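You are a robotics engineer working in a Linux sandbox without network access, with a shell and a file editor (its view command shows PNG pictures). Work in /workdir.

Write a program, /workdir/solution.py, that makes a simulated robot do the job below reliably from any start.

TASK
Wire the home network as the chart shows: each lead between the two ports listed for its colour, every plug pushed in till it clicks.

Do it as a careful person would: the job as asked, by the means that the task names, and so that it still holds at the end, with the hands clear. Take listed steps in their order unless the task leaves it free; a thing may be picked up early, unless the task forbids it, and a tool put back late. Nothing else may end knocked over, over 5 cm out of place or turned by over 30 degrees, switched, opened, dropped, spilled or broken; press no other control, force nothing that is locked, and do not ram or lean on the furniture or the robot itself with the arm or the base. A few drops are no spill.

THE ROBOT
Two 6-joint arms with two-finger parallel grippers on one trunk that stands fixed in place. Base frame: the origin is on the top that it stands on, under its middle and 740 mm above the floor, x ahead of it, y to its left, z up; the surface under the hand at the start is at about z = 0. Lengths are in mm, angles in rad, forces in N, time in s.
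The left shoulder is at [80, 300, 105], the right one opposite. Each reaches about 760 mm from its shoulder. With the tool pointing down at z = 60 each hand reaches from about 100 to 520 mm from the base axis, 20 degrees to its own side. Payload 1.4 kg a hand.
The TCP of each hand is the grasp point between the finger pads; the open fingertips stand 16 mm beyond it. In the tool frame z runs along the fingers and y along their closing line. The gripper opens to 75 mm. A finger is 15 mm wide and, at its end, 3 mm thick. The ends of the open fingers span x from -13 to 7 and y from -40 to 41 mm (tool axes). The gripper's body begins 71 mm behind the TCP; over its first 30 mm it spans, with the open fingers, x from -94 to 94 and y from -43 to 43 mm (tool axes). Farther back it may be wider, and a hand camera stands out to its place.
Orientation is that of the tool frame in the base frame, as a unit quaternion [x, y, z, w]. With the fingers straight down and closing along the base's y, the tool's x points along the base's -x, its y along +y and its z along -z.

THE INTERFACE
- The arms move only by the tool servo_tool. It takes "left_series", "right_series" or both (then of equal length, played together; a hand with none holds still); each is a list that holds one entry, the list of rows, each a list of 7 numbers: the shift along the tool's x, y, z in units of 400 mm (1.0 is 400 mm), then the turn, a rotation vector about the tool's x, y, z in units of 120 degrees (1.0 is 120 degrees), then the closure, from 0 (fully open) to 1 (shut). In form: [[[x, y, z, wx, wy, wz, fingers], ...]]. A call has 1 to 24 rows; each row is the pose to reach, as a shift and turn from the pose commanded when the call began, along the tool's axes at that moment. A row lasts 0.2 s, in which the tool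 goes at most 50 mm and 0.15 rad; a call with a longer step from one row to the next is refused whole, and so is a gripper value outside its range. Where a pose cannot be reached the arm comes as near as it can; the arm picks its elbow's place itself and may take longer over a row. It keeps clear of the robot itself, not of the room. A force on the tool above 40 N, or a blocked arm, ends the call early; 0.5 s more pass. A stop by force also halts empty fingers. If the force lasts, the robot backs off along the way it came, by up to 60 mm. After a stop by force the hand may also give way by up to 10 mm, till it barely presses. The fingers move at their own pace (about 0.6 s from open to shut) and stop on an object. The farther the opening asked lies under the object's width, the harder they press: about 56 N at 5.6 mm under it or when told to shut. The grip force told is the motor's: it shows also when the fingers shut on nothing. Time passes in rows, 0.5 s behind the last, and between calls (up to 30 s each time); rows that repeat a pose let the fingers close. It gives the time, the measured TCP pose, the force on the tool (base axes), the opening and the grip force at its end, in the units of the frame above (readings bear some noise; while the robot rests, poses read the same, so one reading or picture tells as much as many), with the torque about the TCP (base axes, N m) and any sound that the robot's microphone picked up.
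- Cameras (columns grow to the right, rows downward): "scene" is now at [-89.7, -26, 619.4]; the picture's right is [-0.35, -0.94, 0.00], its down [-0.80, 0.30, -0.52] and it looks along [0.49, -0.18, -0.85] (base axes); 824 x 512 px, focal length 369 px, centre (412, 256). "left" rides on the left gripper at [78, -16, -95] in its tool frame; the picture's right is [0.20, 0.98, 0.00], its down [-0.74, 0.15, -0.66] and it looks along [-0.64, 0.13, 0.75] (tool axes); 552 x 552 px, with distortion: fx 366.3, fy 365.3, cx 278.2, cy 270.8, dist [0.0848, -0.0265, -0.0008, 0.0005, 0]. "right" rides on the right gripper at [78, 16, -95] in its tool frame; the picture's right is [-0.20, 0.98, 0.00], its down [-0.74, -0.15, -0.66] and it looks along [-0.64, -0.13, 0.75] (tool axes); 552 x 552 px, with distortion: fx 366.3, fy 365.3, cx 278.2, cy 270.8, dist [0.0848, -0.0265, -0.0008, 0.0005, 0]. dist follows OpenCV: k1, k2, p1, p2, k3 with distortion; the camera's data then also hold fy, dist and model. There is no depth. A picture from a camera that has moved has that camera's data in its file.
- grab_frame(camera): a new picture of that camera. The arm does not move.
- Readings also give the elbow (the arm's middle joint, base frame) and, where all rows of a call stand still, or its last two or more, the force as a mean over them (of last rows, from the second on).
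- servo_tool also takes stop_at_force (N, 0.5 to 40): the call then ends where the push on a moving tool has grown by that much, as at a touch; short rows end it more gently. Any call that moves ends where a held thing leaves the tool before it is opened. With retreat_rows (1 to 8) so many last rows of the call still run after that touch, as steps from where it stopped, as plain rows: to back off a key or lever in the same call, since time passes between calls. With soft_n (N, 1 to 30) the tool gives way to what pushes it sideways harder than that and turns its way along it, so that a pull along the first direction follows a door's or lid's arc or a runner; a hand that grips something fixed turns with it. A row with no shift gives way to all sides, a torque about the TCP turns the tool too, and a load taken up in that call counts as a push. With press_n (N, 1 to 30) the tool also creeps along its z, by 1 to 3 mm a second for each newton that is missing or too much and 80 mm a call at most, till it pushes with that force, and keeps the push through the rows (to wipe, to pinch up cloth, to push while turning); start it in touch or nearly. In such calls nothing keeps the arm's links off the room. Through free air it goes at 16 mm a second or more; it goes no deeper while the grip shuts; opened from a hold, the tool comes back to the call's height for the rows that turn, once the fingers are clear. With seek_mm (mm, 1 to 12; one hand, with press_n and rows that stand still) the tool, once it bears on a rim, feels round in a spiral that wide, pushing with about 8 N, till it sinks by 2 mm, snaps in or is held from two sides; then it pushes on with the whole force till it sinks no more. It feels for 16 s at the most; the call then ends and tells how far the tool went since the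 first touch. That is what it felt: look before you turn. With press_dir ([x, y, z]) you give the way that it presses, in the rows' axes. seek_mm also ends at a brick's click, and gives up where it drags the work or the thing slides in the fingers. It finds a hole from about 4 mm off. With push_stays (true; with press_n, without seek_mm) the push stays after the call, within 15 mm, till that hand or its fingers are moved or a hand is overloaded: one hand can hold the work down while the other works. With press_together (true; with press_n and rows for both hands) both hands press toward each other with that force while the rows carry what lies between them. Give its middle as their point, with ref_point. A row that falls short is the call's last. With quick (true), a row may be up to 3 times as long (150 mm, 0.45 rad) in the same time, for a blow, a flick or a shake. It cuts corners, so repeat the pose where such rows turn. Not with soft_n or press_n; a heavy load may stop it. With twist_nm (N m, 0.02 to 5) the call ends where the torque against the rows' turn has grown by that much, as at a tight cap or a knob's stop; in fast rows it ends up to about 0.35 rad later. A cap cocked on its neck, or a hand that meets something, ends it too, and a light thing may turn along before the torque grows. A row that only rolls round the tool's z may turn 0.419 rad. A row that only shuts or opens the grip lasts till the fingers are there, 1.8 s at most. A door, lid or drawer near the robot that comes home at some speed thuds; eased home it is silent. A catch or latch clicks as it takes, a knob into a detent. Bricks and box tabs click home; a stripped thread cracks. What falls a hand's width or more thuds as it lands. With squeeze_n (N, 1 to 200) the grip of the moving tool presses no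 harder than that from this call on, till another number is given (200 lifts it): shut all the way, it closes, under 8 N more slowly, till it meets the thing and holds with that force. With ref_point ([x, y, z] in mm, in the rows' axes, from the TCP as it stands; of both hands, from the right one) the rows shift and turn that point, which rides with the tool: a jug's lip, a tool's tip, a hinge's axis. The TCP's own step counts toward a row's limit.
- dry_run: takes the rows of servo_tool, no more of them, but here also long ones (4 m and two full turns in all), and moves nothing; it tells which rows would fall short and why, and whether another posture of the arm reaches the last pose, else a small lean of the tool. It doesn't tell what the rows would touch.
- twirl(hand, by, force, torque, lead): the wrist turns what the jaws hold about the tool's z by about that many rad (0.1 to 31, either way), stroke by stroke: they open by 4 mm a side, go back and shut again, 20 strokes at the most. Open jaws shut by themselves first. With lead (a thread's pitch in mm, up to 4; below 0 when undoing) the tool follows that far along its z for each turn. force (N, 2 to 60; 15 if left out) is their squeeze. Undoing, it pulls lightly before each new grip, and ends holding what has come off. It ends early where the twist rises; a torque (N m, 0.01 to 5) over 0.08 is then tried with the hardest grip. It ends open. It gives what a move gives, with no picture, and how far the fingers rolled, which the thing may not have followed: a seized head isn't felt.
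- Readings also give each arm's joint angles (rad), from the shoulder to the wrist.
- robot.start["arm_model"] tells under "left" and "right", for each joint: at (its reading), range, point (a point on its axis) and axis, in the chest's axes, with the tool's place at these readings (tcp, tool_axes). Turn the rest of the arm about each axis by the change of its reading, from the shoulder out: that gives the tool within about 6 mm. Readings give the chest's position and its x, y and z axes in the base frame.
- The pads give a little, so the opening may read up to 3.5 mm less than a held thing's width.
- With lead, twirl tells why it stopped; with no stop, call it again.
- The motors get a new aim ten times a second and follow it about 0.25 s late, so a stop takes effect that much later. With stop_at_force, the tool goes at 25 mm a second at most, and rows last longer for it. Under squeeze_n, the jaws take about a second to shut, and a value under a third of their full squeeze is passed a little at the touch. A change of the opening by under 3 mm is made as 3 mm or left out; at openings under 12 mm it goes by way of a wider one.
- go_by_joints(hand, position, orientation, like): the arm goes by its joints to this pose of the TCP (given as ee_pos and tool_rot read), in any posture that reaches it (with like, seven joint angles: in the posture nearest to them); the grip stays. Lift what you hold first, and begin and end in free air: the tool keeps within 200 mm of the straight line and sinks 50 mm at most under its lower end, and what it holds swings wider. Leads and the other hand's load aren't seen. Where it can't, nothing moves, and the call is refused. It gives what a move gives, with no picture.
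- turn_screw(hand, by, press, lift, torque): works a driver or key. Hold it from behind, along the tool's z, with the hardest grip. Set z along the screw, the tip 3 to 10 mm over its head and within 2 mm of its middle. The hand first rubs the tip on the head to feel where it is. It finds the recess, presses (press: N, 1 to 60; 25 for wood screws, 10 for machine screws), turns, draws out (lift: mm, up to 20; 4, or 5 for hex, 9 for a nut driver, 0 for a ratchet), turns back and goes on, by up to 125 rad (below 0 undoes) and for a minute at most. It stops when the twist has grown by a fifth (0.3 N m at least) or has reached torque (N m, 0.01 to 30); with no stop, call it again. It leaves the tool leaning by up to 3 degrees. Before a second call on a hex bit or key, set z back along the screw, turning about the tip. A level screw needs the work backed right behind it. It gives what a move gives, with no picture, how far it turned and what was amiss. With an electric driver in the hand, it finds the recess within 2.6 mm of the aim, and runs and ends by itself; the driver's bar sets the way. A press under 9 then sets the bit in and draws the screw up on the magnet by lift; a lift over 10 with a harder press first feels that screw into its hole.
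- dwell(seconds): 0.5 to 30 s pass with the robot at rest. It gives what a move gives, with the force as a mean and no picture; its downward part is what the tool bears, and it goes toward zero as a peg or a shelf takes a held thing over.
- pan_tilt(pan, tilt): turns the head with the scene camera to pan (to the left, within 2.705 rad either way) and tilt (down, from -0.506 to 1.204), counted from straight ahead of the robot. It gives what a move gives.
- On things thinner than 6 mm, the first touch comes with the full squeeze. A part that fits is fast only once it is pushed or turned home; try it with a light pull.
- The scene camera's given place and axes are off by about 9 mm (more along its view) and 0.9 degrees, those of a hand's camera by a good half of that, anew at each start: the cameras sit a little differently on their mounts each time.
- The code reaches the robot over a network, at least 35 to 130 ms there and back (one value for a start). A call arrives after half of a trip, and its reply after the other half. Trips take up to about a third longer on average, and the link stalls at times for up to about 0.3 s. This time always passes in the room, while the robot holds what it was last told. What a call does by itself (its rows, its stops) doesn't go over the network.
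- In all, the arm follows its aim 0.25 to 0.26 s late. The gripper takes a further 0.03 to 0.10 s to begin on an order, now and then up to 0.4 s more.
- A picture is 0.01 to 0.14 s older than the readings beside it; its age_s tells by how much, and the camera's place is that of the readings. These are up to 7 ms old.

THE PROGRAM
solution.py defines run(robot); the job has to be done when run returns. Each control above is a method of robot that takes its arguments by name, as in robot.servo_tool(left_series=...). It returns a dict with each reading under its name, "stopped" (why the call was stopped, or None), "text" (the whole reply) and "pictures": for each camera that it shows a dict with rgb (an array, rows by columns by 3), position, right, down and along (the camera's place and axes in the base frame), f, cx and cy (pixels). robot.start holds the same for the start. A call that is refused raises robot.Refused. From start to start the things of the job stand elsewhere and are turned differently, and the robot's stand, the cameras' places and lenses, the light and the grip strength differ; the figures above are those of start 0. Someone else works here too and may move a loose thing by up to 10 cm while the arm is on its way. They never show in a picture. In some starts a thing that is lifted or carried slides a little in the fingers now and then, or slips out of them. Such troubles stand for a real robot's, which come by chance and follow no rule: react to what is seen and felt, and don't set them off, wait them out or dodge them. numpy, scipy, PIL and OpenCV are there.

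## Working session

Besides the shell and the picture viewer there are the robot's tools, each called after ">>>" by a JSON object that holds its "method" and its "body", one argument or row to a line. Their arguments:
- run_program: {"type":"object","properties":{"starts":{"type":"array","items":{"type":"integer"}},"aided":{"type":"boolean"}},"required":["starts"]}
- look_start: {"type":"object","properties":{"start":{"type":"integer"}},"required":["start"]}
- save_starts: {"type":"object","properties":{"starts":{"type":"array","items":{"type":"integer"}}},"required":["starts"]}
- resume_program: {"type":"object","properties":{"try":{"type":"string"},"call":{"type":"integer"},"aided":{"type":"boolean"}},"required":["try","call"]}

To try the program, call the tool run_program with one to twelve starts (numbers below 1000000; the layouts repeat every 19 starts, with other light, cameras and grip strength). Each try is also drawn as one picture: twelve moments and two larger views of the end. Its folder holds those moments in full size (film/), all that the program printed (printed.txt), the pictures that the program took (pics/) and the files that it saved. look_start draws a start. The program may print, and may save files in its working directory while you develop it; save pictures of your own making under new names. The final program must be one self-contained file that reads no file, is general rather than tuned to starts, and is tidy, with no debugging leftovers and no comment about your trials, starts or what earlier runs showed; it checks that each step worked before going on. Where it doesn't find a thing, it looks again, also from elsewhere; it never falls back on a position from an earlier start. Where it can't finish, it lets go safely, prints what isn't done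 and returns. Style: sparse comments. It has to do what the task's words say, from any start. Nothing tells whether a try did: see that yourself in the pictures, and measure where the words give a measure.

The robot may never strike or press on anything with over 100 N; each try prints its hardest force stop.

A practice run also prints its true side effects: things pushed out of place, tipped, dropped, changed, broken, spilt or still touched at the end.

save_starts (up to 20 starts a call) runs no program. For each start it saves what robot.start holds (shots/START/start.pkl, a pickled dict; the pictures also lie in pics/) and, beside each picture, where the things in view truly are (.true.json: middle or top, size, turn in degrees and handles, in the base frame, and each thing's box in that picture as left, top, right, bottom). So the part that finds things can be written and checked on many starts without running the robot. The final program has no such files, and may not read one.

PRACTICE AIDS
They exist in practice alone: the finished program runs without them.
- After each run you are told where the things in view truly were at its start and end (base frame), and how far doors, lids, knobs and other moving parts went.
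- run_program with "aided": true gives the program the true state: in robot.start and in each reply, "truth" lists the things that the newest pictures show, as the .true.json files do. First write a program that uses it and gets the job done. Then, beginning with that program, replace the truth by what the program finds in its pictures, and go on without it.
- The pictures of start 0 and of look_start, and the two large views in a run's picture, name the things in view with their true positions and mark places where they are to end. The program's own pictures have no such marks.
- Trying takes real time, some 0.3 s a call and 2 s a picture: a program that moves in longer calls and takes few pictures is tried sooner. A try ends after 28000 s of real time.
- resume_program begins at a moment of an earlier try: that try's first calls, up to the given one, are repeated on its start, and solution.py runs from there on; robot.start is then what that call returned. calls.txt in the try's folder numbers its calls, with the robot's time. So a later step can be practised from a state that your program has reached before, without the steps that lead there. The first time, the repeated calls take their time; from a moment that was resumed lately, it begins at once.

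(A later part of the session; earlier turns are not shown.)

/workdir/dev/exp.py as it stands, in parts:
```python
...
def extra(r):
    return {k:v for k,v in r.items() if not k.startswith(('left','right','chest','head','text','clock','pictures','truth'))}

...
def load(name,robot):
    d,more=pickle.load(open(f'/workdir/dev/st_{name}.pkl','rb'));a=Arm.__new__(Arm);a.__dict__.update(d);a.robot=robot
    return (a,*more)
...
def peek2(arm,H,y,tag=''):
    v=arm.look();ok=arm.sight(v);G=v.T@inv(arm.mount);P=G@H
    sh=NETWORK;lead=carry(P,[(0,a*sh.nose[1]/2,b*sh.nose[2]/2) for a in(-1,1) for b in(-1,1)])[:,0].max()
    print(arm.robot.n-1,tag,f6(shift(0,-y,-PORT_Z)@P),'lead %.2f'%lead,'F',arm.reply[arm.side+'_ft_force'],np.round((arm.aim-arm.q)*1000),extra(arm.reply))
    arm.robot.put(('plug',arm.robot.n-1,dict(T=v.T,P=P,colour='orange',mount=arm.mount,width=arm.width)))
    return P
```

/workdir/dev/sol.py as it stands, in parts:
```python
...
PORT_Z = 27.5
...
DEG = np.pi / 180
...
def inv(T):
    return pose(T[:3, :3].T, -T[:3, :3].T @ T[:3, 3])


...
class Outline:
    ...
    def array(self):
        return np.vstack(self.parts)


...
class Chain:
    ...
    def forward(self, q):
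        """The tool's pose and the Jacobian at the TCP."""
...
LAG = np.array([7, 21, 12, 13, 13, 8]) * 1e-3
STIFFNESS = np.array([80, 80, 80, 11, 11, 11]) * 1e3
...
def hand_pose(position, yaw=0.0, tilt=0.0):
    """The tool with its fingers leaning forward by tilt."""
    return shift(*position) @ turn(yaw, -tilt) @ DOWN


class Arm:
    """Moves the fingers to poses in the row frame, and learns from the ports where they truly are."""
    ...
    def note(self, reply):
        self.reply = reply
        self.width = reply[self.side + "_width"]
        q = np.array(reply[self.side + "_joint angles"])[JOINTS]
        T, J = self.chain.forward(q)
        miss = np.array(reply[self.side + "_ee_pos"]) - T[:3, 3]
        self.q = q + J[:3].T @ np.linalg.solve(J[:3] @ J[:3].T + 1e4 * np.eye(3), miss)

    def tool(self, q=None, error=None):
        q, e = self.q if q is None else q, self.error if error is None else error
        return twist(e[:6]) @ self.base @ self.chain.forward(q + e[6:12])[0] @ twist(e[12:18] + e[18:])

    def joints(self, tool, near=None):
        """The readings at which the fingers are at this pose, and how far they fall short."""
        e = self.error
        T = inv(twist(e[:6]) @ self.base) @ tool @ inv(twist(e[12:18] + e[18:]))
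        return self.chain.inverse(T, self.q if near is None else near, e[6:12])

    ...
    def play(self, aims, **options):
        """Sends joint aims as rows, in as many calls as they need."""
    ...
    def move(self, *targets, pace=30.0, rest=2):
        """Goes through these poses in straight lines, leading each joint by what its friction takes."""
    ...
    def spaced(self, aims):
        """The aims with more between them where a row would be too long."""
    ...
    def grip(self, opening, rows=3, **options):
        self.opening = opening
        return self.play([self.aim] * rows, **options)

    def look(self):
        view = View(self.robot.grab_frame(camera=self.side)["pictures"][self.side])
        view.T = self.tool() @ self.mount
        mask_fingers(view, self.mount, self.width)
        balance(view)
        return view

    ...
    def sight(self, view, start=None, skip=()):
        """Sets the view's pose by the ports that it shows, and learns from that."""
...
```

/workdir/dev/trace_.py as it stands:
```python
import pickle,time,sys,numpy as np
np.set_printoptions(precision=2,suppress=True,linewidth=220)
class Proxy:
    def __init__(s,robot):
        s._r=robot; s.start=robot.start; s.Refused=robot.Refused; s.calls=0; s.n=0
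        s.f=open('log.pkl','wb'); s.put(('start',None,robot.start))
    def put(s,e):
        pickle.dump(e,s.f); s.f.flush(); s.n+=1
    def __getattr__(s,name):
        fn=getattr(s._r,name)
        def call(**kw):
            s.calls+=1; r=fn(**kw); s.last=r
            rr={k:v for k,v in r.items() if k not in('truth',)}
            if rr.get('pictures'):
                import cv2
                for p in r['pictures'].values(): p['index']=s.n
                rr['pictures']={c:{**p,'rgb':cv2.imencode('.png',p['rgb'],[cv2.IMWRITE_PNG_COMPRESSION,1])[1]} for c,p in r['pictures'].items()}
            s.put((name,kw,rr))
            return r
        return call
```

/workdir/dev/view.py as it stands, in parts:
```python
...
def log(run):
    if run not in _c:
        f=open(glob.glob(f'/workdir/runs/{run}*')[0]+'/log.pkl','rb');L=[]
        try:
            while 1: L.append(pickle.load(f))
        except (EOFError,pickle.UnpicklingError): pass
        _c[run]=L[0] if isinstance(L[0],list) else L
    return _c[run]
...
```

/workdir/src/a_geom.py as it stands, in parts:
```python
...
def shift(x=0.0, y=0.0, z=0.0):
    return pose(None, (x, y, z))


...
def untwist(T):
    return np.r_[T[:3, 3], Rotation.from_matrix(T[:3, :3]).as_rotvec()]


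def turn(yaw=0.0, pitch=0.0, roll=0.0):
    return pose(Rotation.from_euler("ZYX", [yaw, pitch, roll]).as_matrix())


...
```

View /workdir/start0/pics/000_scene.png

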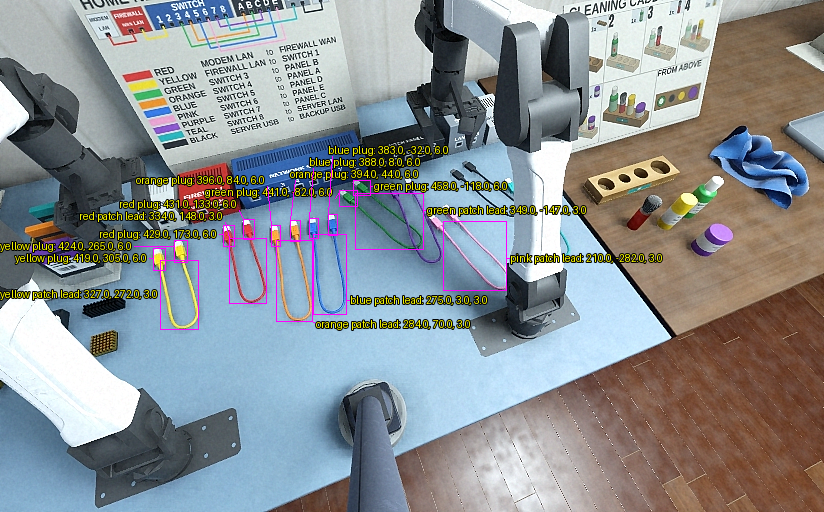

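```bash
cd /workdir/dev; python3 - <<'E'
from view import *
import collections
for run in ('010','011','012'):
    L=log(run);c=collections.Counter()
    for k,e in enumerate(L):
        if isinstance(e[2],dict) and 'text' in e[2]:
            for l in e[2]['text'].split('\n'):
                c[l.split(':')[0]]+=1
    print(run,dict(c))
E
grep -n "" ../runs/012_start0/calls.txt | sed -n 150,200p | head -5; head -n 12 ../runs/012_start0/printed.txt
```

```text
010 {'clock': 31, 'left_ee_pos': 31, 'left_tool_rot': 31, 'left_ft_force': 31, 'left_ft_torque': 31, 'left_width': 31, 'left_gripper_force': 31, 'left_joint angles': 31, 'left_elbow': 31, 'right_ee_pos': 31, 'right_tool_rot': 31, 'right_ft_force': 31, 'right_ft_torque': 31, 'right_width': 31, 'right_gripper_force': 31, 'right_joint angles': 31, 'right_elbow': 31, 'chest position': 31, 'chest axes': 31, 'head pan, tilt': 31, 'taken': 23, 'left_mean force': 29, 'right_mean force': 29, "left joints allow a turn about the tool's z of": 29}
011 {'taken': 24, 'clock': 26, 'left_ee_pos': 26, 'left_tool_rot': 26, 'left_ft_force': 26, 'left_mean force': 26, 'left_ft_torque': 26, 'left_width': 26, 'left_gripper_force': 26, 'left_joint angles': 26, 'left_elbow': 26, 'right_ee_pos': 26, 'right_tool_rot': 26, 'right_ft_force': 26, 'right_mean force': 26, 'right_ft_torque': 26, 'right_width': 26, 'right_gripper_force': 26, 'right_joint angles': 26, 'right_elbow': 26, "left joints allow a turn about the tool's z of": 26, 'chest position': 26, 'chest axes': 26, 'head pan, tilt': 26}
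012 {'taken': 87, 'clock': 118, 'left_ee_pos': 118, 'left_tool_rot': 118, 'left_ft_force': 118, 'left_ft_torque': 118, 'left_width': 118, 'left_gripper_force': 118, 'left_joint angles': 118, 'left_elbow': 118, 'right_ee_pos': 118, 'right_tool_rot': 118, 'right_ft_force': 118, 'right_ft_torque': 118, 'right_width': 118, 'right_gripper_force': 118, 'right_joint angles': 118, 'right_elbow': 118, "left joints allow a turn about the tool's z of": 118, 'chest position': 118, 'chest axes': 118, 'head pan, tilt': 118, 'left_mean force': 86, 'right_mean force': 86}
150:150 146.3 s servo_tool
151:151 146.4 s grab_frame
152:152 147.5 s servo_tool
153:153 149.1 s servo_tool
154:154 149.2 s grab_frame
3   near 0.5 -0.9 [-6.5   0.3  -3.47 -0.19  0.69  0.53] lead -6.44 F [-6.7, 4.9, -2.1] [ -6.  17.  -9.   2. -12.  -9.] {'stopped': None}
6 touch [-0.57  3.08 -1.8  -0.04  0.29  0.45] lead -0.54 F [-6.7, 4.5, -0.2] [ -8.  23. -25. -34.  10.  -6.] {'stopped': None}
10   near -1.8 -1.9 [-4.82 -0.33 -3.81 -0.03  0.57  0.29] lead -4.78 F [-6.1, 4.9, -1.6] [ -5.  20. -14.   6.  -9.  -8.] {'stopped': None}
13 touch [ 0.22  0.07 -2.01  0.06  0.09  0.13] lead 0.24 F [-8.2, 4.8, -1.9] [-12.  23. -26. -32.  10.  -7.] {'stopped': None}
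17   near 1.3 1.7 [-4.82  3.01 -1.05 -0.05  0.33  0.23] lead -4.79 F [-6.7, 5.2, -1.0] [ -6.  25. -26.  17. -12.  -6.] {'stopped': None}
20 touch [-0.64  1.7   0.46 -0.18  0.37  0.06] lead -0.60 F [-8.1, 3.8, -0.7] [-15.  19. -21. -35.  14.  -7.] {'stopped': None}
24   near 0.4 0.9 [-3.94  2.98 -1.68  0.21  0.38  0.69] lead -3.90 F [-5.1, 4.9, -1.5] [ -7.  16. -10.   3.  12.  -8.] {'stopped': None}
27 touch [-0.58  5.55 -0.73  0.48  0.36  1.27] lead -0.50 F [-9.6, 5.5, -2.0] [-15.  16. -17. -49.  27. -10.] {'stopped': None}
31   near 0.2 1.7 [-4.33  2.45 -0.43  0.02  0.72  0.31] lead -4.28 F [-6.2, 5.0, -1.3] [ -4.  19. -12.   4.  -7.  -6.] {'stopped': None}
34 touch [ 0.77  0.53  2.05 -0.11  0.09 -0.1 ] lead 0.79 F [-8.2, 2.8, -2.0] [-14.  22. -21. -31.  15.  -6.] {'stopped': None}
38   near 1.3 -2.0 [-5.17  3.03 -3.45 -0.07  0.51  0.37] lead -5.13 F [-6.8, 5.9, -1.6] [ -8.  21. -15.   4. -12.  -7.] {'stopped': None}
41 touch [-0.52  4.79 -1.96  0.31  0.25  0.35] lead -0.47 F [-9.5, 4.9, -1.3] [-13.  24. -25. -38.   8. -10.] {'stopped': None}
```

```bash
cd /workdir; grep -n " 181\.\| 179\.\| 178\." runs/012_start0/calls.txt; cat > solution.py <<'E'
import sys
sys.path.insert(0,'/workdir/dev')
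from exp import *
def run(robot):
    robot=Proxy(robot)
    arm,H,y=load('a',robot)
    d=[float(a) for a in H[:3,0]]
    for F in (10,15,20,25,30,30):
        r=robot.servo_tool(left_series=[[[0,0,0,0,0,0,1.0]]*12],press_n=F,press_dir=d)
        arm.note(r);arm.aim=arm.q
        print([l for l in r['text'].split('\n') if not l.startswith(('right','chest','head','left_j','left_el'))])
        peek2(arm,H,y,F)
E
```

```text
186:186 178.0 s grab_frame
187:187 179.7 s servo_tool
188:188 179.8 s grab_frame
189:189 181.4 s servo_tool
190:190 181.5 s grab_frame
```

>>> {"method": "resume_program", "body": {
  "try": "012_start0",
  "call": 189
}}

```text
start 0: the program ran to its end; ended at 194 s after 12 calls; force stops 1, the hardest at 49 N; side effects: net orange lead a is still touched; picture: runs/013_start0/film.png
truly, at the start (base frame, mm): red patch lead middle [334.0, 148.0, 3.0]; red plug middle [429.0, 173.0, 6.0], turned -87.0 degrees; red plug middle [431.0, 133.0, 6.0], turned -87.0 degrees; yellow patch lead middle [327.0, 272.0, 3.0]; yellow plug middle [419.0, 305.0, 6.0], turned -83.0 degrees; yellow plug middle [424.0, 265.0, 6.0], turned -83.0 degrees; green patch lead middle [349.0, -147.0, 3.0]; green plug middle [441.0, -82.0, 6.0], turned -65.0 degrees; green plug middle [458.0, -118.0, 6.0], turned -65.0 degrees; orange patch lead middle [284.0, 70.0, 3.0]; orange plug middle [396.0, 84.0, 6.0], turned -93.0 degrees; orange plug middle [394.0, 44.0, 6.0], turned -93.0 degrees; blue patch lead middle [275.0, 3.0, 3.0]; blue plug middle [388.0, 8.0, 6.0], turned -98.0 degrees; blue plug middle [383.0, -32.0, 6.0], turned -98.0 degrees; pink patch lead middle [210.0, -282.0, 3.0]
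truly, at the end (base frame, mm): red patch lead middle [334.0, 148.0, 3.0]; red plug middle [431.0, 133.0, 6.0], turned -87.0 degrees; yellow plug middle [419.0, 305.0, 6.0], turned -83.0 degrees; green patch lead middle [349.0, -147.0, 3.0]; green plug middle [441.0, -82.0, 6.0], turned -65.0 degrees; green plug middle [458.0, -118.0, 6.0], turned -65.0 degrees; orange patch lead middle [360.0, 27.0, 12.0]; orange plug middle [472.0, 10.0, 31.0], turned -92.0 degrees; orange plug middle [465.0, 22.0, 6.0], turned -87.0 degrees; blue patch lead middle [276.0, 1.0, 3.0]; blue plug middle [389.0, 7.0, 6.0], turned -93.0 degrees; blue plug middle [383.0, -32.0, 6.0], turned -98.0 degrees; pink patch lead middle [210.0, -282.0, 3.0]; pink plug middle [312.0, -235.0, 6.0], turned -76.0 degrees; pink plug middle [322.0, -274.0, 6.0], turned -76.0 degrees; purple patch lead middle [311.0, -198.0, 4.0]
  2.78] lead 6.53 F [-26.6, 7.7, 0.2] [0. 0. 0. 0. 0. 0.] {'stopped': None}
['clock: 192.1', 'left_ee_pos: [467.5, 11.8, 44.8]', 'left_tool_rot: [0.044, 0.993, 0.025, 0.105]', 'left_ft_force: [3.2, -2.6, 3.8]', 'left_mean force: [-28.73, 8.56, -0.27]', 'left_ft_torque: [-0.39, -0.4, -0.03]', 'left_width: 13.6', 'left_gripper_force: 56.1', "left hand out of reach, approached as far as the arm can: row 3 (row 3: the arm can't take that pose from this posture; short by 0.0 mm and 0.0 rad)", "left joints allow a turn about the tool's z of: [0.175, -1.571]", 'stops so far: 1, the hardest at 49 N', 'stopped in row 4 (left hand): the force on the tool passed its limit at 49 N (the readings are from after the stop); the commanded pose is now the measured one']
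11 25 [ 4.85  0.53 -4.76 -0.63 14.91  3.66] lead 6.03 F [3.2, -2.6, 3.8] [0. 0. 0. 0. 0. 0.] {'stopped': 'stopped in row 4 (left hand): the force on the tool passed its limit at 49 N (the readings are from after the stop); the commanded pose is now the measured one', 'stops so far': '1, the hardest at 49 N', 'stopped in row 4 (left hand)': 'the force on the tool passed its limit at 49 N (the readings are from after the stop); the commanded pose is now the measured one'}
['clock: 193.0', 'left_ee_pos: [466.6, 12.5, 44.4]', 'left_tool_rot: [0.045, 0.994, 0.026, 0.101]', 'left_ft_force: [-9.3, 6.2, -2.4]', 'left_ft_torque: [-2.08, -2.59, -0.22]', 'left_width: 13.6', 'left_gripper_force: 55.8', 'left hand out of reach, approached as far as the arm can: row 1 (row 1: joint 4 at its end (1 is at the shoulder); short by 0.0 mm and 0.0 rad)', "left joints allow a turn about the tool's z of: [0.0, -1.571]", 'stops so far: 1, the hardest at 49 N']
14 30 [ 4.66  0.67 -4.8  -0.68 15.43  3.91] lead 5.89 F [-9.3, 6.2, -2.4] [0. 0. 0. 0. 0. 0.] {'stopped': None, 'stops so far': '1, the hardest at 49 N'}
['clock: 193.9', 'left_ee_pos: [466.3, 12.8, 44.3]', 'left_tool_rot: [0.045, 0.994, 0.027, 0.099]', 'left_ft_force: [-7.0, 3.2, -0.1]', 'left_ft_torque: [-0.87, -1.01, -0.04]', 'left_width: 13.6', 'left_gripper_force: 56.3', 'left hand out of reach, approached as far as the arm can: row 1 (row 1: joint 4 at its end (1 is at the shoulder); short by 0.0 mm and 0.0 rad)', "left joints allow a turn about the tool's z of: [0.0, -1.571]", 'stops so far: 1, the hardest at 49 N']
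17 30 [ 4.56  0.66 -4.82 -0.69 15.59  3.92] lead 5.81 F [-7.0, 3.2, -0.1] [0. 0. 0. 0. 0. 0.] {'stopped': None, 'stops so far': '1, the hardest at 49 N'}
```

```bash
cd /workdir; cat runs/013_start0/printed.txt | cut -c1-700; cd dev; python3 ov.py 013 3 3
```

```text
['clock: 184.4', 'left_ee_pos: [467.4, 12.3, 43.0]', 'left_tool_rot: [0.033, 0.977, 0.007, 0.213]', 'left_ft_force: [-16.0, 5.9, -0.1]', 'left_mean force: [-15.13, 5.44, -0.74]', 'left_ft_torque: [0.03, -0.15, 0.04]', 'left_width: 12.9', 'left_gripper_force: 56.1', "left joints allow a turn about the tool's z of: [2.618, -1.396]"]
2 10 [ 5.93 -0.11  0.53 -0.76  2.64  1.12] lead 6.19 F [-16.0, 5.9, -0.1] [0. 0. 0. 0. 0. 0.] {'stopped': None}
['clock: 187.5', 'left_ee_pos: [468.9, 12.4, 44.1]', 'left_tool_rot: [0.034, 0.983, 0.011, 0.179]', 'left_ft_force: [-22.4, 8.0, -0.6]', 'left_mean force: [-20.11, 7.18, -0.03]', 'left_ft_torque: [-0.3, -0.61, 0.2]', 'left_width: 12.9', 'left_gripper_force: 56.1', "left joints allow a turn about the tool's z of: [2.618, -1.571]"]
5 15 [ 5.92 -0.07 -0.88 -0.69  6.54  1.73] lead 6.47 F [-22.4, 8.0, -0.6] [0. 0. 0. 0. 0. 0.] {'stopped': None}
['clock: 190.7', 'left_ee_pos: [471.7, 12.7, 44.2]', 'left_tool_rot: [0.038, 0.991, 0.019, 0.128]', 'left_ft_force: [-26.6, 7.7, 0.2]', 'left_mean force: [-24.95, 8.03, 0.02]', 'left_ft_torque: [-0.33, -0.56, 0.39]', 'left_width: 13.3', 'left_gripper_force: 56.4', "left joints allow a turn about the tool's z of: [2.618, -1.571]"]
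8 20 [ 5.54  0.02 -3.98 -0.71 12.46  2.78] lead 6.53 F [-26.6, 7.7, 0.2] [0. 0. 0. 0. 0. 0.] {'stopped': None}
['clock: 192.1', 'left_ee_pos: [467.5, 11.8, 44.8]', 'left_tool_rot: [0.044, 0.993, 0.025, 0.105]', 'left_ft_force: [3.2, -2.6, 3.8]', 'left_mean force: [-28.73, 8.56, -0.27]', 'left_ft_torque: [-0.39, -0.4, -0.03]', 'left_width: 13.6', 'left_gripper_force: 56.1', "left hand out of reach, approached as far as the arm can: row 3 (row 3: the arm can't take that pose from this posture; short by 0.0 mm and 0.0 rad)", "left joints allow a turn about the tool's z of: [0.175, -1.571]", 'stops so far: 1, the hardest at 49 N', 'stopped in row 4 (left hand): the force on the tool passed its limit at 49 N (the readings are from after the stop); the commanded pose is now the measured one']
11 25 [ 4.85  0.53 -4.76 -0.63 14.91  3.66] lead 6.03 F [3.2, -2.6, 3.8] [0. 0. 0. 0. 0. 0.] {'stopped': 'stopped in row 4 (left hand): the force on the tool passed its limit at 49 N (the readings are from after the stop); the commanded pose is now the measured one', 'stops so far': '1, the hardest at 49 N', 'stopped in row 4 (left hand)': 'the force on the tool passed its limit at 49 N (the readings are from after the stop); the commanded pose is now the measured one'}
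['clock: 193.0', 'left_ee_pos: [466.6, 12.5, 44.4]', 'left_tool_rot: [0.045, 0.994, 0.026, 0.101]', 'left_ft_force: [-9.3, 6.2, -2.4]', 'left_ft_torque: [-2.08, -2.59, -0.22]', 'left_width: 13.6', 'left_gripper_force: 55.8', 'left hand out of reach, approached as far as the arm can: row 1 (row 1: joint 4 at its end (1 is at the shoulder); short by 0.0 mm and 0.0 rad)', "left joints allow a turn about the tool's z of: [0.0, -1.571]", 'stops so far: 1, the hardest at 49 N']
14 30 [ 4.66  0.67 -4.8  -0.68 15.43  3.91] lead 5.89 F [-9.3, 6.2, -2.4] [0. 0. 0. 0. 0. 0.] {'stopped': None, 'stops so far': '1, the hardest at 49 N'}
['clock: 193.9', 'left_ee_pos: [466.3, 12.8, 44.3]', 'left_tool_rot: [0.045, 0.994, 0.027, 0.099]', 'left_ft_force: [-7.0, 3.2, -0.1]', 'left_ft_torque: [-0.87, -1.01, -0.04]', 'left_width: 13.6', 'left_gripper_force: 56.3', 'left hand out of reach, approached as far as the arm can: row 1 (row 1: joint 4 at its end (1 is at the shoulder); short by 0.0 mm and 0.0 rad)', "left joints allow a turn about the tool's z of: [0.0, -1.571]", 'stops so far: 1, the hardest at 49 N']
17 30 [ 4.56  0.66 -4.82 -0.69 15.59  3.92] lead 5.81 F [-7.0, 3.2, -0.1] [0. 0. 0. 0. 0. 0.] {'stopped': None, 'stops so far': '1, the hardest at 49 N'}
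```

View /workdir/v/m.png

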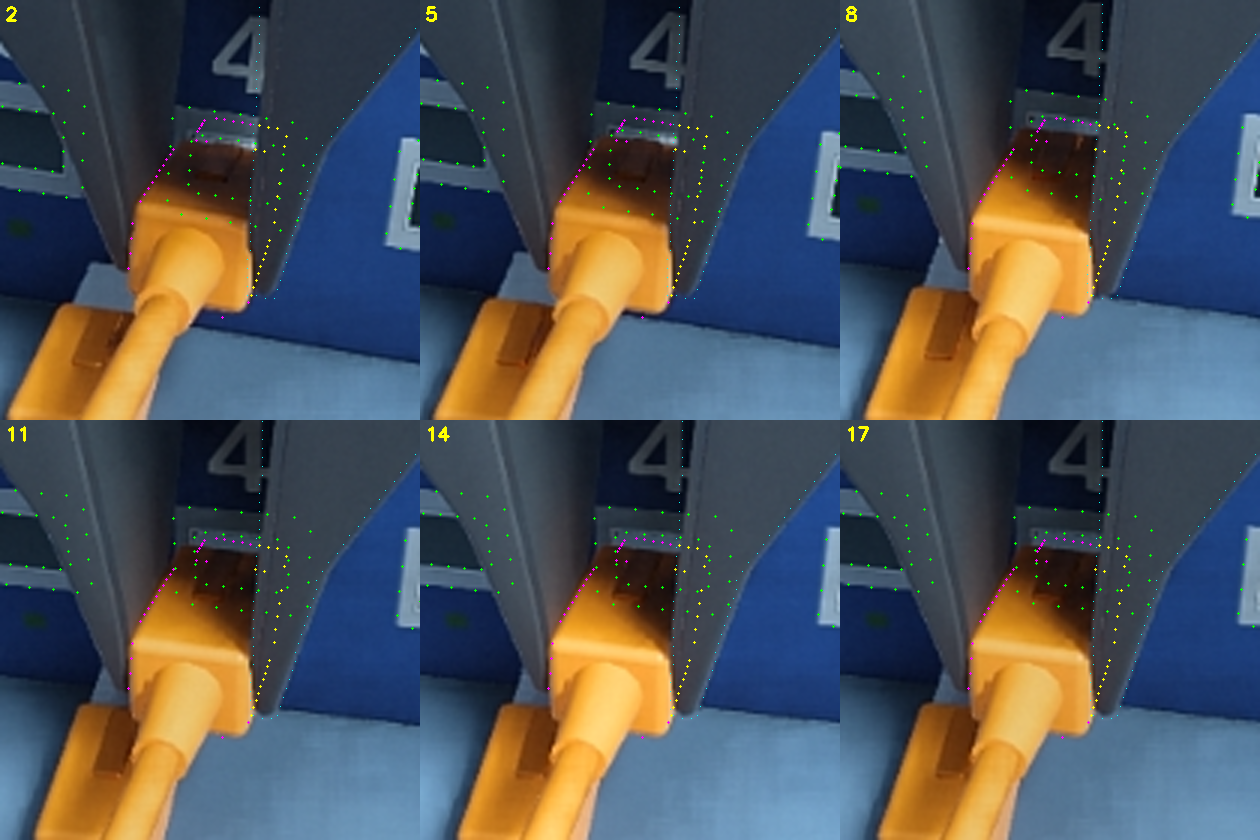

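```bash
cd /workdir; cat > solution.py <<'E'
import sys
sys.path.insert(0,'/workdir/dev')
from exp import *
def run(robot):
    robot=Proxy(robot)
    arm,H,y=load('a',robot)
    arm.note(robot.start);arm.aim=arm.q+np.array([-27,12,-17,-103,43,-8])*1e-3
    P=peek2(arm,H,y,'start')
    arm.lead=np.zeros(6)
    def aim_for(goal,F):
        q=arm.joints(goal@inv(H))[0];T,J=arm.chain.forward(q+arm.error[6:12])
        d=T[:3,:3]@H[:3,0];r=T[:3,:3]@H[:3,3];w=np.r_[d,np.cross(r,d)]
        return q+J.T@w*F/STIFFNESS
    for F in (10,14,18,22,25,28,31,34):
        g=shift(P[0,3]+1,y,PORT_Z+.6)
        a=aim_for(g,F);a0=arm.aim
        rows=[a0+(a-a0)*k/2 for k in (1,2)]
        for ph in np.arange(8)*np.pi/2:
            rows.append(aim_for(g@turn(2*DEG*np.cos(ph),2*DEG*np.sin(ph)),F))
        arm.play(arm.spaced(rows+[a,a]))
        print([l for l in arm.reply['text'].split('\n') if not l.startswith(('right','chest','head','left','clock'))])
        P=peek2(arm,H,y,F)
        if arm.reply['stopped']:break
E
```

```text
(no output)
```

>>> {"method": "resume_program", "body": {
  "try": "012_start0",
  "call": 189
}}

```text
start 0: the program ran to its end; ended at 199 s after 13 calls; force stops 0; side effects: net orange lead a is still touched; picture: runs/014_start0/film.png
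truly, at the start (base frame, mm): red patch lead middle [334.0, 148.0, 3.0]; red plug middle [429.0, 173.0, 6.0], turned -87.0 degrees; red plug middle [431.0, 133.0, 6.0], turned -87.0 degrees; yellow patch lead middle [327.0, 272.0, 3.0]; yellow plug middle [419.0, 305.0, 6.0], turned -83.0 degrees; yellow plug middle [424.0, 265.0, 6.0], turned -83.0 degrees; green patch lead middle [349.0, -147.0, 3.0]; green plug middle [441.0, -82.0, 6.0], turned -65.0 degrees; green plug middle [458.0, -118.0, 6.0], turned -65.0 degrees; orange patch lead middle [284.0, 70.0, 3.0]; orange plug middle [396.0, 84.0, 6.0], turned -93.0 degrees; orange plug middle [394.0, 44.0, 6.0], turned -93.0 degrees; blue patch lead middle [275.0, 3.0, 3.0]; blue plug middle [388.0, 8.0, 6.0], turned -98.0 degrees; blue plug middle [383.0, -32.0, 6.0], turned -98.0 degrees; pink patch lead middle [210.0, -282.0, 3.0]
truly, at the end (base frame, mm): red patch lead middle [334.0, 148.0, 3.0]; red plug middle [429.0, 173.0, 6.0], turned -87.0 degrees; red plug middle [431.0, 133.0, 6.0], turned -87.0 degrees; yellow patch lead middle [327.0, 272.0, 3.0]; green patch lead middle [349.0, -147.0, 3.0]; green plug middle [441.0, -82.0, 6.0], turned -65.0 degrees; green plug middle [458.0, -118.0, 6.0], turned -65.0 degrees; orange patch lead middle [364.0, 27.0, 10.0]; orange plug middle [478.0, 9.0, 29.0], turned -90.0 degrees; orange plug middle [465.0, 22.0, 6.0], turned -87.0 degrees; blue patch lead middle [276.0, 1.0, 3.0]; blue plug middle [389.0, 7.0, 6.0], turned -93.0 degrees; blue plug middle [383.0, -32.0, 6.0], turned -98.0 degrees; pink patch lead middle [210.0, -282.0, 3.0]; pink plug middle [312.0, -235.0, 6.0], turned -76.0 degrees; pink plug middle [322.0, -274.0, 6.0], turned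 -76.0 degrees
0.0], [0.03491, 3.05433], [-1.53589, 1.53589], [0.03491, 3.10669], [-2.05949, 2.05949]], 'point': [[60.0, 300.0, -40.9], [80.0, 299.8, 0.0], [80.0, 299.8, 0.0], [192.1, 298.5, 239.0], [444.2, 295.8, 249.1], [482.8, 295.4, 174.6], [442.8, 295.4, 139.8]], 'axis': [[0.0, 0.0, -1.0], [0.0108, 0.9999, 0.0], [0.0, 0.0, 0.0], [0.0108, 0.9999, 0.0], [0.0108, 0.9999, 0.0], [0.9999, -0.0108, -0.0121], [0.0122, 0.0143, 0.9998]], 'slides': [False, False, False, False, False, False, False], 'tcp': [397.2, 293.4, 9.4], 'tool_axes': [[-0.9999, -0.0021, 0.0122], [-0.0023, 0.9999, -0.0142], [-0.0122, -0.0143, -0.9998]]}, 'right': {'at': [0.0096, 0.45413, 0.0, 1.28456, 1.42785, 1.55875, 0.01257], 'range': [[-2.58309, 3.01942], [-1.53589, 2.05949], [0.0, 0.0], [0.03491, 3.05433], [-1.53589, 1.53589], [0.03491, 3.10669], [-2.05949, 2.05949]], 'point': [[60.0, -300.0, -40.9], [80.0, -299.8, 0.0], [80.0, -299.8, 0.0], [195.8, -298.7, 237.3], [447.4, -296.3, 255.5], [485.0, -296.0, 180.5], [444.6, -295.9, 146.2]], 'axis': [[0.0, 0.0, 1.0], [-0.0095, 1.0, 0.0], [0.0, 0.0, 0.0], [-0.0095, 1.0, 0.0], [-0.0095, 1.0, 0.0], [-0.9996, -0.0095, 0.0251], [-0.0252, 0.0118, -0.9996]], 'slides': [False, False, False, False, False, False, False], 'tcp': [397.4, -294.2, 16.4], 'tool_axes': [[-0.9997, 0.0031, 0.0252], [0.0034, 0.9999, 0.0117], [-0.0252, 0.0118, -0.9996]]}}}
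[]
4 10 [ 6.91 -0.15  0.71 -0.58 -0.56  0.21] lead 7.01 F [-12.2, 3.3, -1.5] [ -34.   -2.  -37. -163.   89.    9.] {'stopped': None}
[]
7 14 [ 8.16 -0.24  0.68 -0.51 -0.47  0.46] lead 8.25 F [-13.7, 0.7, -0.3] [ -51.  -10.  -39. -244.  122.    8.] {'stopped': None}
[]
10 18 [ 8.64 -0.25  0.68 -0.6  -0.48  0.5 ] lead 8.73 F [-16.9, 0.7, -0.1] [ -66.  -12.  -55. -312.  160.    8.] {'stopped': None}
['heard: snap']
13 22 [12.49 -0.22  0.64 -0.   -1.    0.36] lead 12.56 F [-20.1, 1.1, -0.8] [ -79.  -20.  -57. -378.  192.    1.] {'stopped': None, 'heard': 'snap'}
[]
16 25 [12.43 -0.18  0.56 -0.04 -0.4   0.78] lead 12.46 F [-27.3, -0.2, -1.4] [ -94.  -23.  -62. -449.  218.   -1.] {'stopped': None}
['stops so far: 1', 'stopped in row 8 (left hand): the arm was blocked; the commanded pose is now the measured one']
19 28 [12.41 -0.14  0.45  0.    0.16  0.53] lead 12.42 F [-1.2, -0.2, -3.5] [0. 0. 0. 0. 0. 0.] {'stopped': 'stopped in row 8 (left hand): the arm was blocked; the commanded pose is now the measured one', 'stops so far': 1, 'stopped in row 8 (left hand)': 'the arm was blocked; the commanded pose is now the measured one'}
```

```bash
cd /workdir; tail -n 14 runs/014_start0/calls.txt; cat > solution.py <<'E'
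import sys
sys.path.insert(0,'/workdir/dev')
from exp import *
def run(robot):
    robot=Proxy(robot)
    arm,H,y=load('a',robot)
    arm.note(robot.start);arm.aim=arm.q+np.array([-79,-20,-57,-378,192,1])*1e-3
    def aim_for(goal,F):
        q=arm.joints(goal@inv(H))[0];T,J=arm.chain.forward(q+arm.error[6:12])
        d=T[:3,:3]@H[:3,0];r=T[:3,:3]@H[:3,3];w=np.r_[d,np.cross(r,d)]
        return q+J.T@w*F/STIFFNESS
    v=arm.look();arm.sight(v)
    g=shift(13.5,y,PORT_Z+.6)
    def say(t):
        print(t,arm.reply['clock'],arm.reply['left_ft_force'],np.round((arm.aim-arm.q)*1000),extra(arm.reply))
    for F,n in ((25,20),(27,2),(27,20),(28.5,2),(28.5,20),(31,1),(31,20),(34,1),(37,1)):
        a=aim_for(g,F)
        rows=arm.spaced([a]*n)
        d=untwist(inv(arm.chain.forward(arm.q)[0])@arm.chain.forward(a)[0])
        print('offs',np.linalg.norm(d[:3]),np.linalg.norm(d[3:]),np.round((a-arm.q)*1000),len(rows))
        arm.play(rows);say((F,n))
    arm.play(arm.spaced([aim_for(shift(12.5,y,PORT_Z+.6),0)]*3));say('relax')
    peek2(arm,H,y)
    arm.grip(24,4);peek2(arm,H,y)
    arm.move(shift(-10,0,40)@arm.tool());peek2(arm,H,y)
    arm.opening=60
    arm.move(hand_pose((-30,y+30,75),0,25*DEG));peek2(arm,H,y)
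    arm.move(hand_pose((-60,y+120,115),0,25*DEG));peek2(arm,H,y)
    robot.grab_frame(camera='scene')
E
```

```text
189 181.4 s servo_tool
190 181.5 s grab_frame
191 184.5 s servo_tool
192 184.6 s grab_frame
193 187.7 s servo_tool
194 187.7 s grab_frame
195 190.8 s servo_tool
196 190.9 s grab_frame
197 193.9 s servo_tool
198 194.0 s grab_frame
199 197.0 s servo_tool
200 197.1 s grab_frame
201 199.2 s servo_tool
202 199.3 s grab_frame
```

>>> {"method": "resume_program", "body": {
  "try": "014_start0",
  "call": 197
}}

```text
start 0: the program ran to its end; ended at 226 s after 21 calls; force stops 0; side effects: none; picture: runs/015_start0/film.png
truly, at the start (base frame, mm): red patch lead middle [334.0, 148.0, 3.0]; red plug middle [429.0, 173.0, 6.0], turned -87.0 degrees; red plug middle [431.0, 133.0, 6.0], turned -87.0 degrees; yellow patch lead middle [327.0, 272.0, 3.0]; yellow plug middle [419.0, 305.0, 6.0], turned -83.0 degrees; yellow plug middle [424.0, 265.0, 6.0], turned -83.0 degrees; green patch lead middle [349.0, -147.0, 3.0]; green plug middle [441.0, -82.0, 6.0], turned -65.0 degrees; green plug middle [458.0, -118.0, 6.0], turned -65.0 degrees; orange patch lead middle [284.0, 70.0, 3.0]; orange plug middle [396.0, 84.0, 6.0], turned -93.0 degrees; orange plug middle [394.0, 44.0, 6.0], turned -93.0 degrees; blue patch lead middle [275.0, 3.0, 3.0]; blue plug middle [388.0, 8.0, 6.0], turned -98.0 degrees; blue plug middle [383.0, -32.0, 6.0], turned -98.0 degrees; pink patch lead middle [210.0, -282.0, 3.0]
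truly, at the end (base frame, mm): red patch lead middle [334.0, 148.0, 3.0]; red plug middle [429.0, 173.0, 6.0], turned -87.0 degrees; red plug middle [431.0, 133.0, 6.0], turned -87.0 degrees; yellow patch lead middle [327.0, 272.0, 3.0]; yellow plug middle [419.0, 305.0, 6.0], turned -83.0 degrees; yellow plug middle [424.0, 265.0, 6.0], turned -83.0 degrees; green patch lead middle [349.0, -147.0, 3.0]; green plug middle [441.0, -82.0, 6.0], turned -65.0 degrees; green plug middle [458.0, -118.0, 6.0], turned -65.0 degrees; orange patch lead middle [364.0, 27.0, 10.0]; orange plug middle [478.0, 9.0, 28.0], turned -90.0 degrees; orange plug middle [465.0, 22.0, 6.0], turned -87.0 degrees; blue patch lead middle [276.0, 1.0, 3.0]; blue plug middle [389.0, 7.0, 6.0], turned -93.0 degrees; blue plug middle [383.0, -32.0, 6.0], turned -98.0 degrees; pink patch lead middle [210.0, -282.0, 3.0]
, -3.3] [ -94.  -14.  -90. -492.  240.   -4.] {'stopped': None}
offs 177.24512595519366 0.6675706065930612 [ -94.  -14.  -90. -492.  240.   -4.] 20
(28.5, 20) 209.8 [-27.0, 3.8, -3.4] [ -94.  -14.  -90. -492.  240.   -4.] {'stopped': None}
offs 193.2361916970065 0.7296084496336026 [-103.  -16.  -97. -537.  263.   -4.] 1
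(31, 1) 211.0 [0.7, -1.0, -2.8] [0. 0. 0. 0. 0. 0.] {'stopped': 'stopped in row 1 (left hand): the arm was blocked; the commanded pose is now the measured one', 'stops so far': 1, 'stopped in row 1 (left hand)': 'the arm was blocked; the commanded pose is now the measured one'}
offs 198.26163300623156 0.7477414574206894 [-109.  -13. -101. -545.  277.   -2.] 25
(31, 20) 213.3 [0.3, -0.8, -3.2] [0. 0. 0. 0. 0. 0.] {'stopped': 'stopped in row 9 (left hand): the arm was blocked; the commanded pose is now the measured one', 'stops so far': 2, 'stopped in row 9 (left hand)': 'the arm was blocked; the commanded pose is now the measured one'}
offs 218.3046769518408 0.8256572651792848 [-120.  -16. -110. -601.  305.   -2.] 7
(34, 1) 215.6 [-1.9, 1.4, -2.7] [0. 0. 0. 0. 0. 0.] {'stopped': 'stopped in row 7 (left hand): the arm was blocked; the commanded pose is now the measured one', 'stops so far': 3, 'stopped in row 7 (left hand)': 'the arm was blocked; the commanded pose is now the measured one'}
offs 237.16285492279744 0.8980259749327335 [-131.  -15. -126. -648.  334.   -2.] 7
(37, 1) 217.8 [-0.9, 1.3, -2.3] [0. 0. 0. 0. 0. 0.] {'stopped': 'stopped in row 7 (left hand): the arm was blocked; the commanded pose is now the measured one', 'stops so far': 4, 'stopped in row 7 (left hand)': 'the arm was blocked; the commanded pose is now the measured one'}
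relax 219.0 [-7.1, 5.4, -3.6] [  4.  10. -18.  16.  -7.  -0.] {'stopped': None, 'stops so far': 4}
12  [12.55 -0.15  0.49  0.09 -0.52  0.1 ] lead 12.59 F [-7.1, 5.4, -3.6] [  4.  10. -18.  16.  -7.  -0.] {'stopped': None, 'stops so far': 4}
15  [14.13 -1.4   3.03  0.07 -0.83 -0.17] lead 14.19 F [-5.8, 4.0, -1.3] [  3.  10. -11.  16.  -7.  -0.] {'stopped': None, 'stops so far': 4}
18  [12.12  5.84 47.73  1.44 -2.76 -0.28] lead 12.46 F [0.1, 1.1, -2.9] [ 16.  -8. -32.  35.  -3.   5.] {'stopped': None, 'stops so far': 4}
21  [ 6.54 38.59 27.51  1.24  2.14  2.27] lead 6.81 F [5.9, -4.9, 0.9] [  5. -30.  13.  21. -29. -14.] {'stopped': None, 'stops so far': 4}
24  [-25.07 121.24  77.43   0.44   0.7    0.99] lead -24.98 F [2.5, -2.5, 0.9] [ -3. -12.   8.  25. -30. -20.] {'stopped': None, 'stops so far': 4}
```

```bash
cd /workdir; cat runs/015_start0/printed.txt | cut -c1-250 | head -14; cd dev; python3 view.py 015 3 1 15-30
```

```text
offs 156.10224329906802 0.5859708794096018 [ -82.  -10.  -82. -431.  211.   -3.] 20
(25, 20) 198.6 [-27.6, 5.8, -4.2] [ -82.  -11.  -80. -430.  209.   -4.] {'stopped': None}
offs 168.5202656045804 0.6335277994670003 [ -89.  -13.  -86. -466.  227.   -4.] 2
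(27, 2) 199.6 [-33.3, 5.1, -4.0] [ -88.  -13.  -85. -466.  228.   -4.] {'stopped': None}
offs 167.99458073492636 0.6323458968398395 [ -88.  -13.  -85. -466.  228.   -4.] 20
(27, 20) 204.2 [-29.9, 6.1, -5.4] [ -88.  -13.  -85. -466.  228.   -4.] {'stopped': None}
offs 177.63746636527787 0.6695355227553368 [ -94.  -14.  -89. -493.  242.   -4.] 2
(28.5, 2) 205.2 [-29.9, 2.5, -3.3] [ -94.  -14.  -90. -492.  240.   -4.] {'stopped': None}
offs 177.24512595519366 0.6675706065930612 [ -94.  -14.  -90. -492.  240.   -4.] 20
(28.5, 20) 209.8 [-27.0, 3.8, -3.4] [ -94.  -14.  -90. -492.  240.   -4.] {'stopped': None}
offs 193.2361916970065 0.7296084496336026 [-103.  -16.  -97. -537.  263.   -4.] 1
(31, 1) 211.0 [0.7, -1.0, -2.8] [0. 0. 0. 0. 0. 0.] {'stopped': 'stopped in row 1 (left hand): the arm was blocked; the commanded pose is now the measured one', 'stops so far': 1, 'stopped in row 1 (left hand)': 'the arm was blocked; the commanded po
offs 198.26163300623156 0.7477414574206894 [-109.  -13. -101. -545.  277.   -2.] 25
(31, 20) 213.3 [0.3, -0.8, -3.2] [0. 0. 0. 0. 0. 0.] {'stopped': 'stopped in row 9 (left hand): the arm was blocked; the commanded pose is now the measured one', 'stops so far': 2, 'stopped in row 9 (left hand)': 'the arm was blocked; the commanded p
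```

View /workdir/v/m.png

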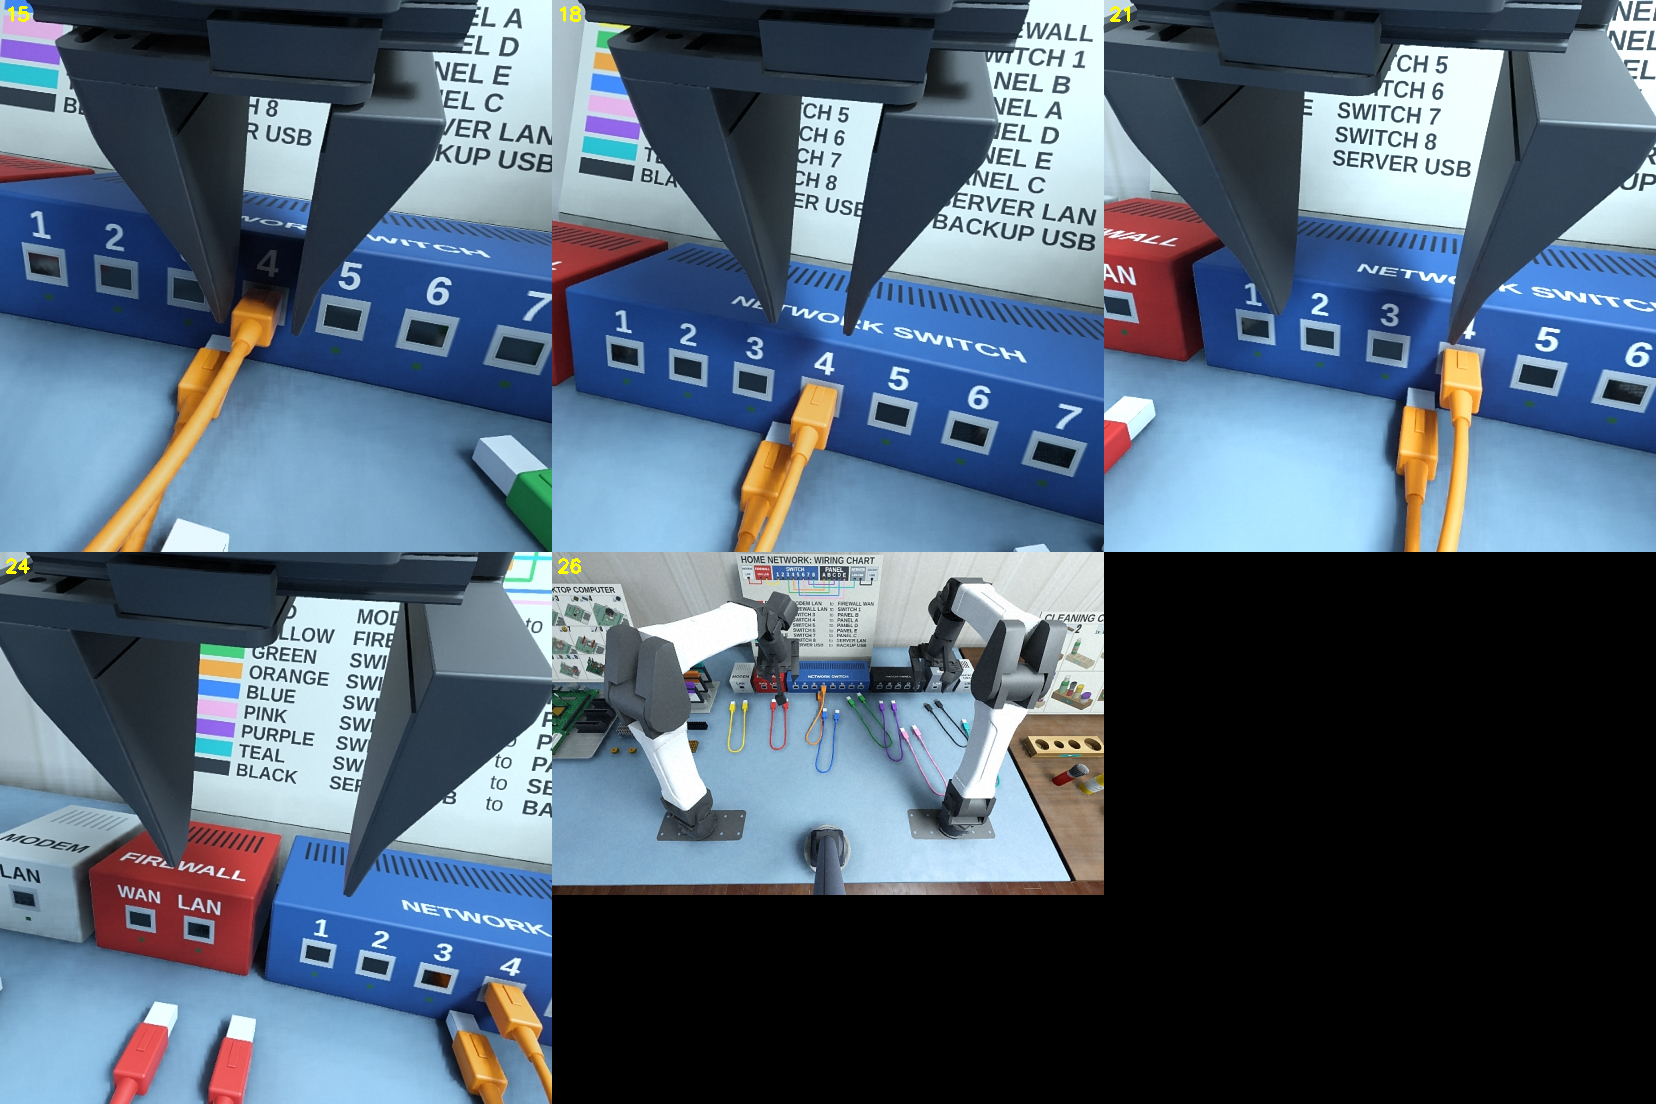

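```bash
cd /workdir; cat > solution.py <<'E'
import sys
sys.path.insert(0,'/workdir/dev')
from exp import *
def run(robot):
    robot=Proxy(robot);out=[]
    for side,s in (('left',1),('right',-1)):
        arm=Arm(robot,side,np.eye(4));rng=np.random.default_rng(1)
        for k in range(8):
            T=hand_pose((rng.uniform(300,400),s*rng.uniform(60,380),rng.uniform(110,130)),rng.uniform(-.2,.2),28*DEG)
            q=arm.joints(T)[0]
            arm.play(arm.spaced([q,q]));e0=q-arm.q
            var=k%4
            amp=[np.linspace(2.2,.8,12),np.linspace(3.2,1,12),np.repeat(np.linspace(1.7,.7,8),2),np.linspace(2.6,.8,20)][var]
            sg=(-1.)**(np.arange(len(amp))//(2 if var==2 else 1))
            bias=np.zeros(6);es=[]
            for j in range(3):
                arm.play([q+bias+a*g*LAG*[1,1,1,1,1,1] for a,g in zip(amp,sg)]+[q+bias])
                e=q-arm.q;bias=bias+e;es.append(e)
                print(side,k,var,j,np.round(e0*1000),np.round(e*1000,1),np.round(arm.tool()[:3,3]-T[:3,3],1),arm.reply[side+'_ft_force'])
            out.append((side,q,e0,es,var))
    pickle.dump(out,open('out.pkl','wb'))
E
```

```text
(no output)
```

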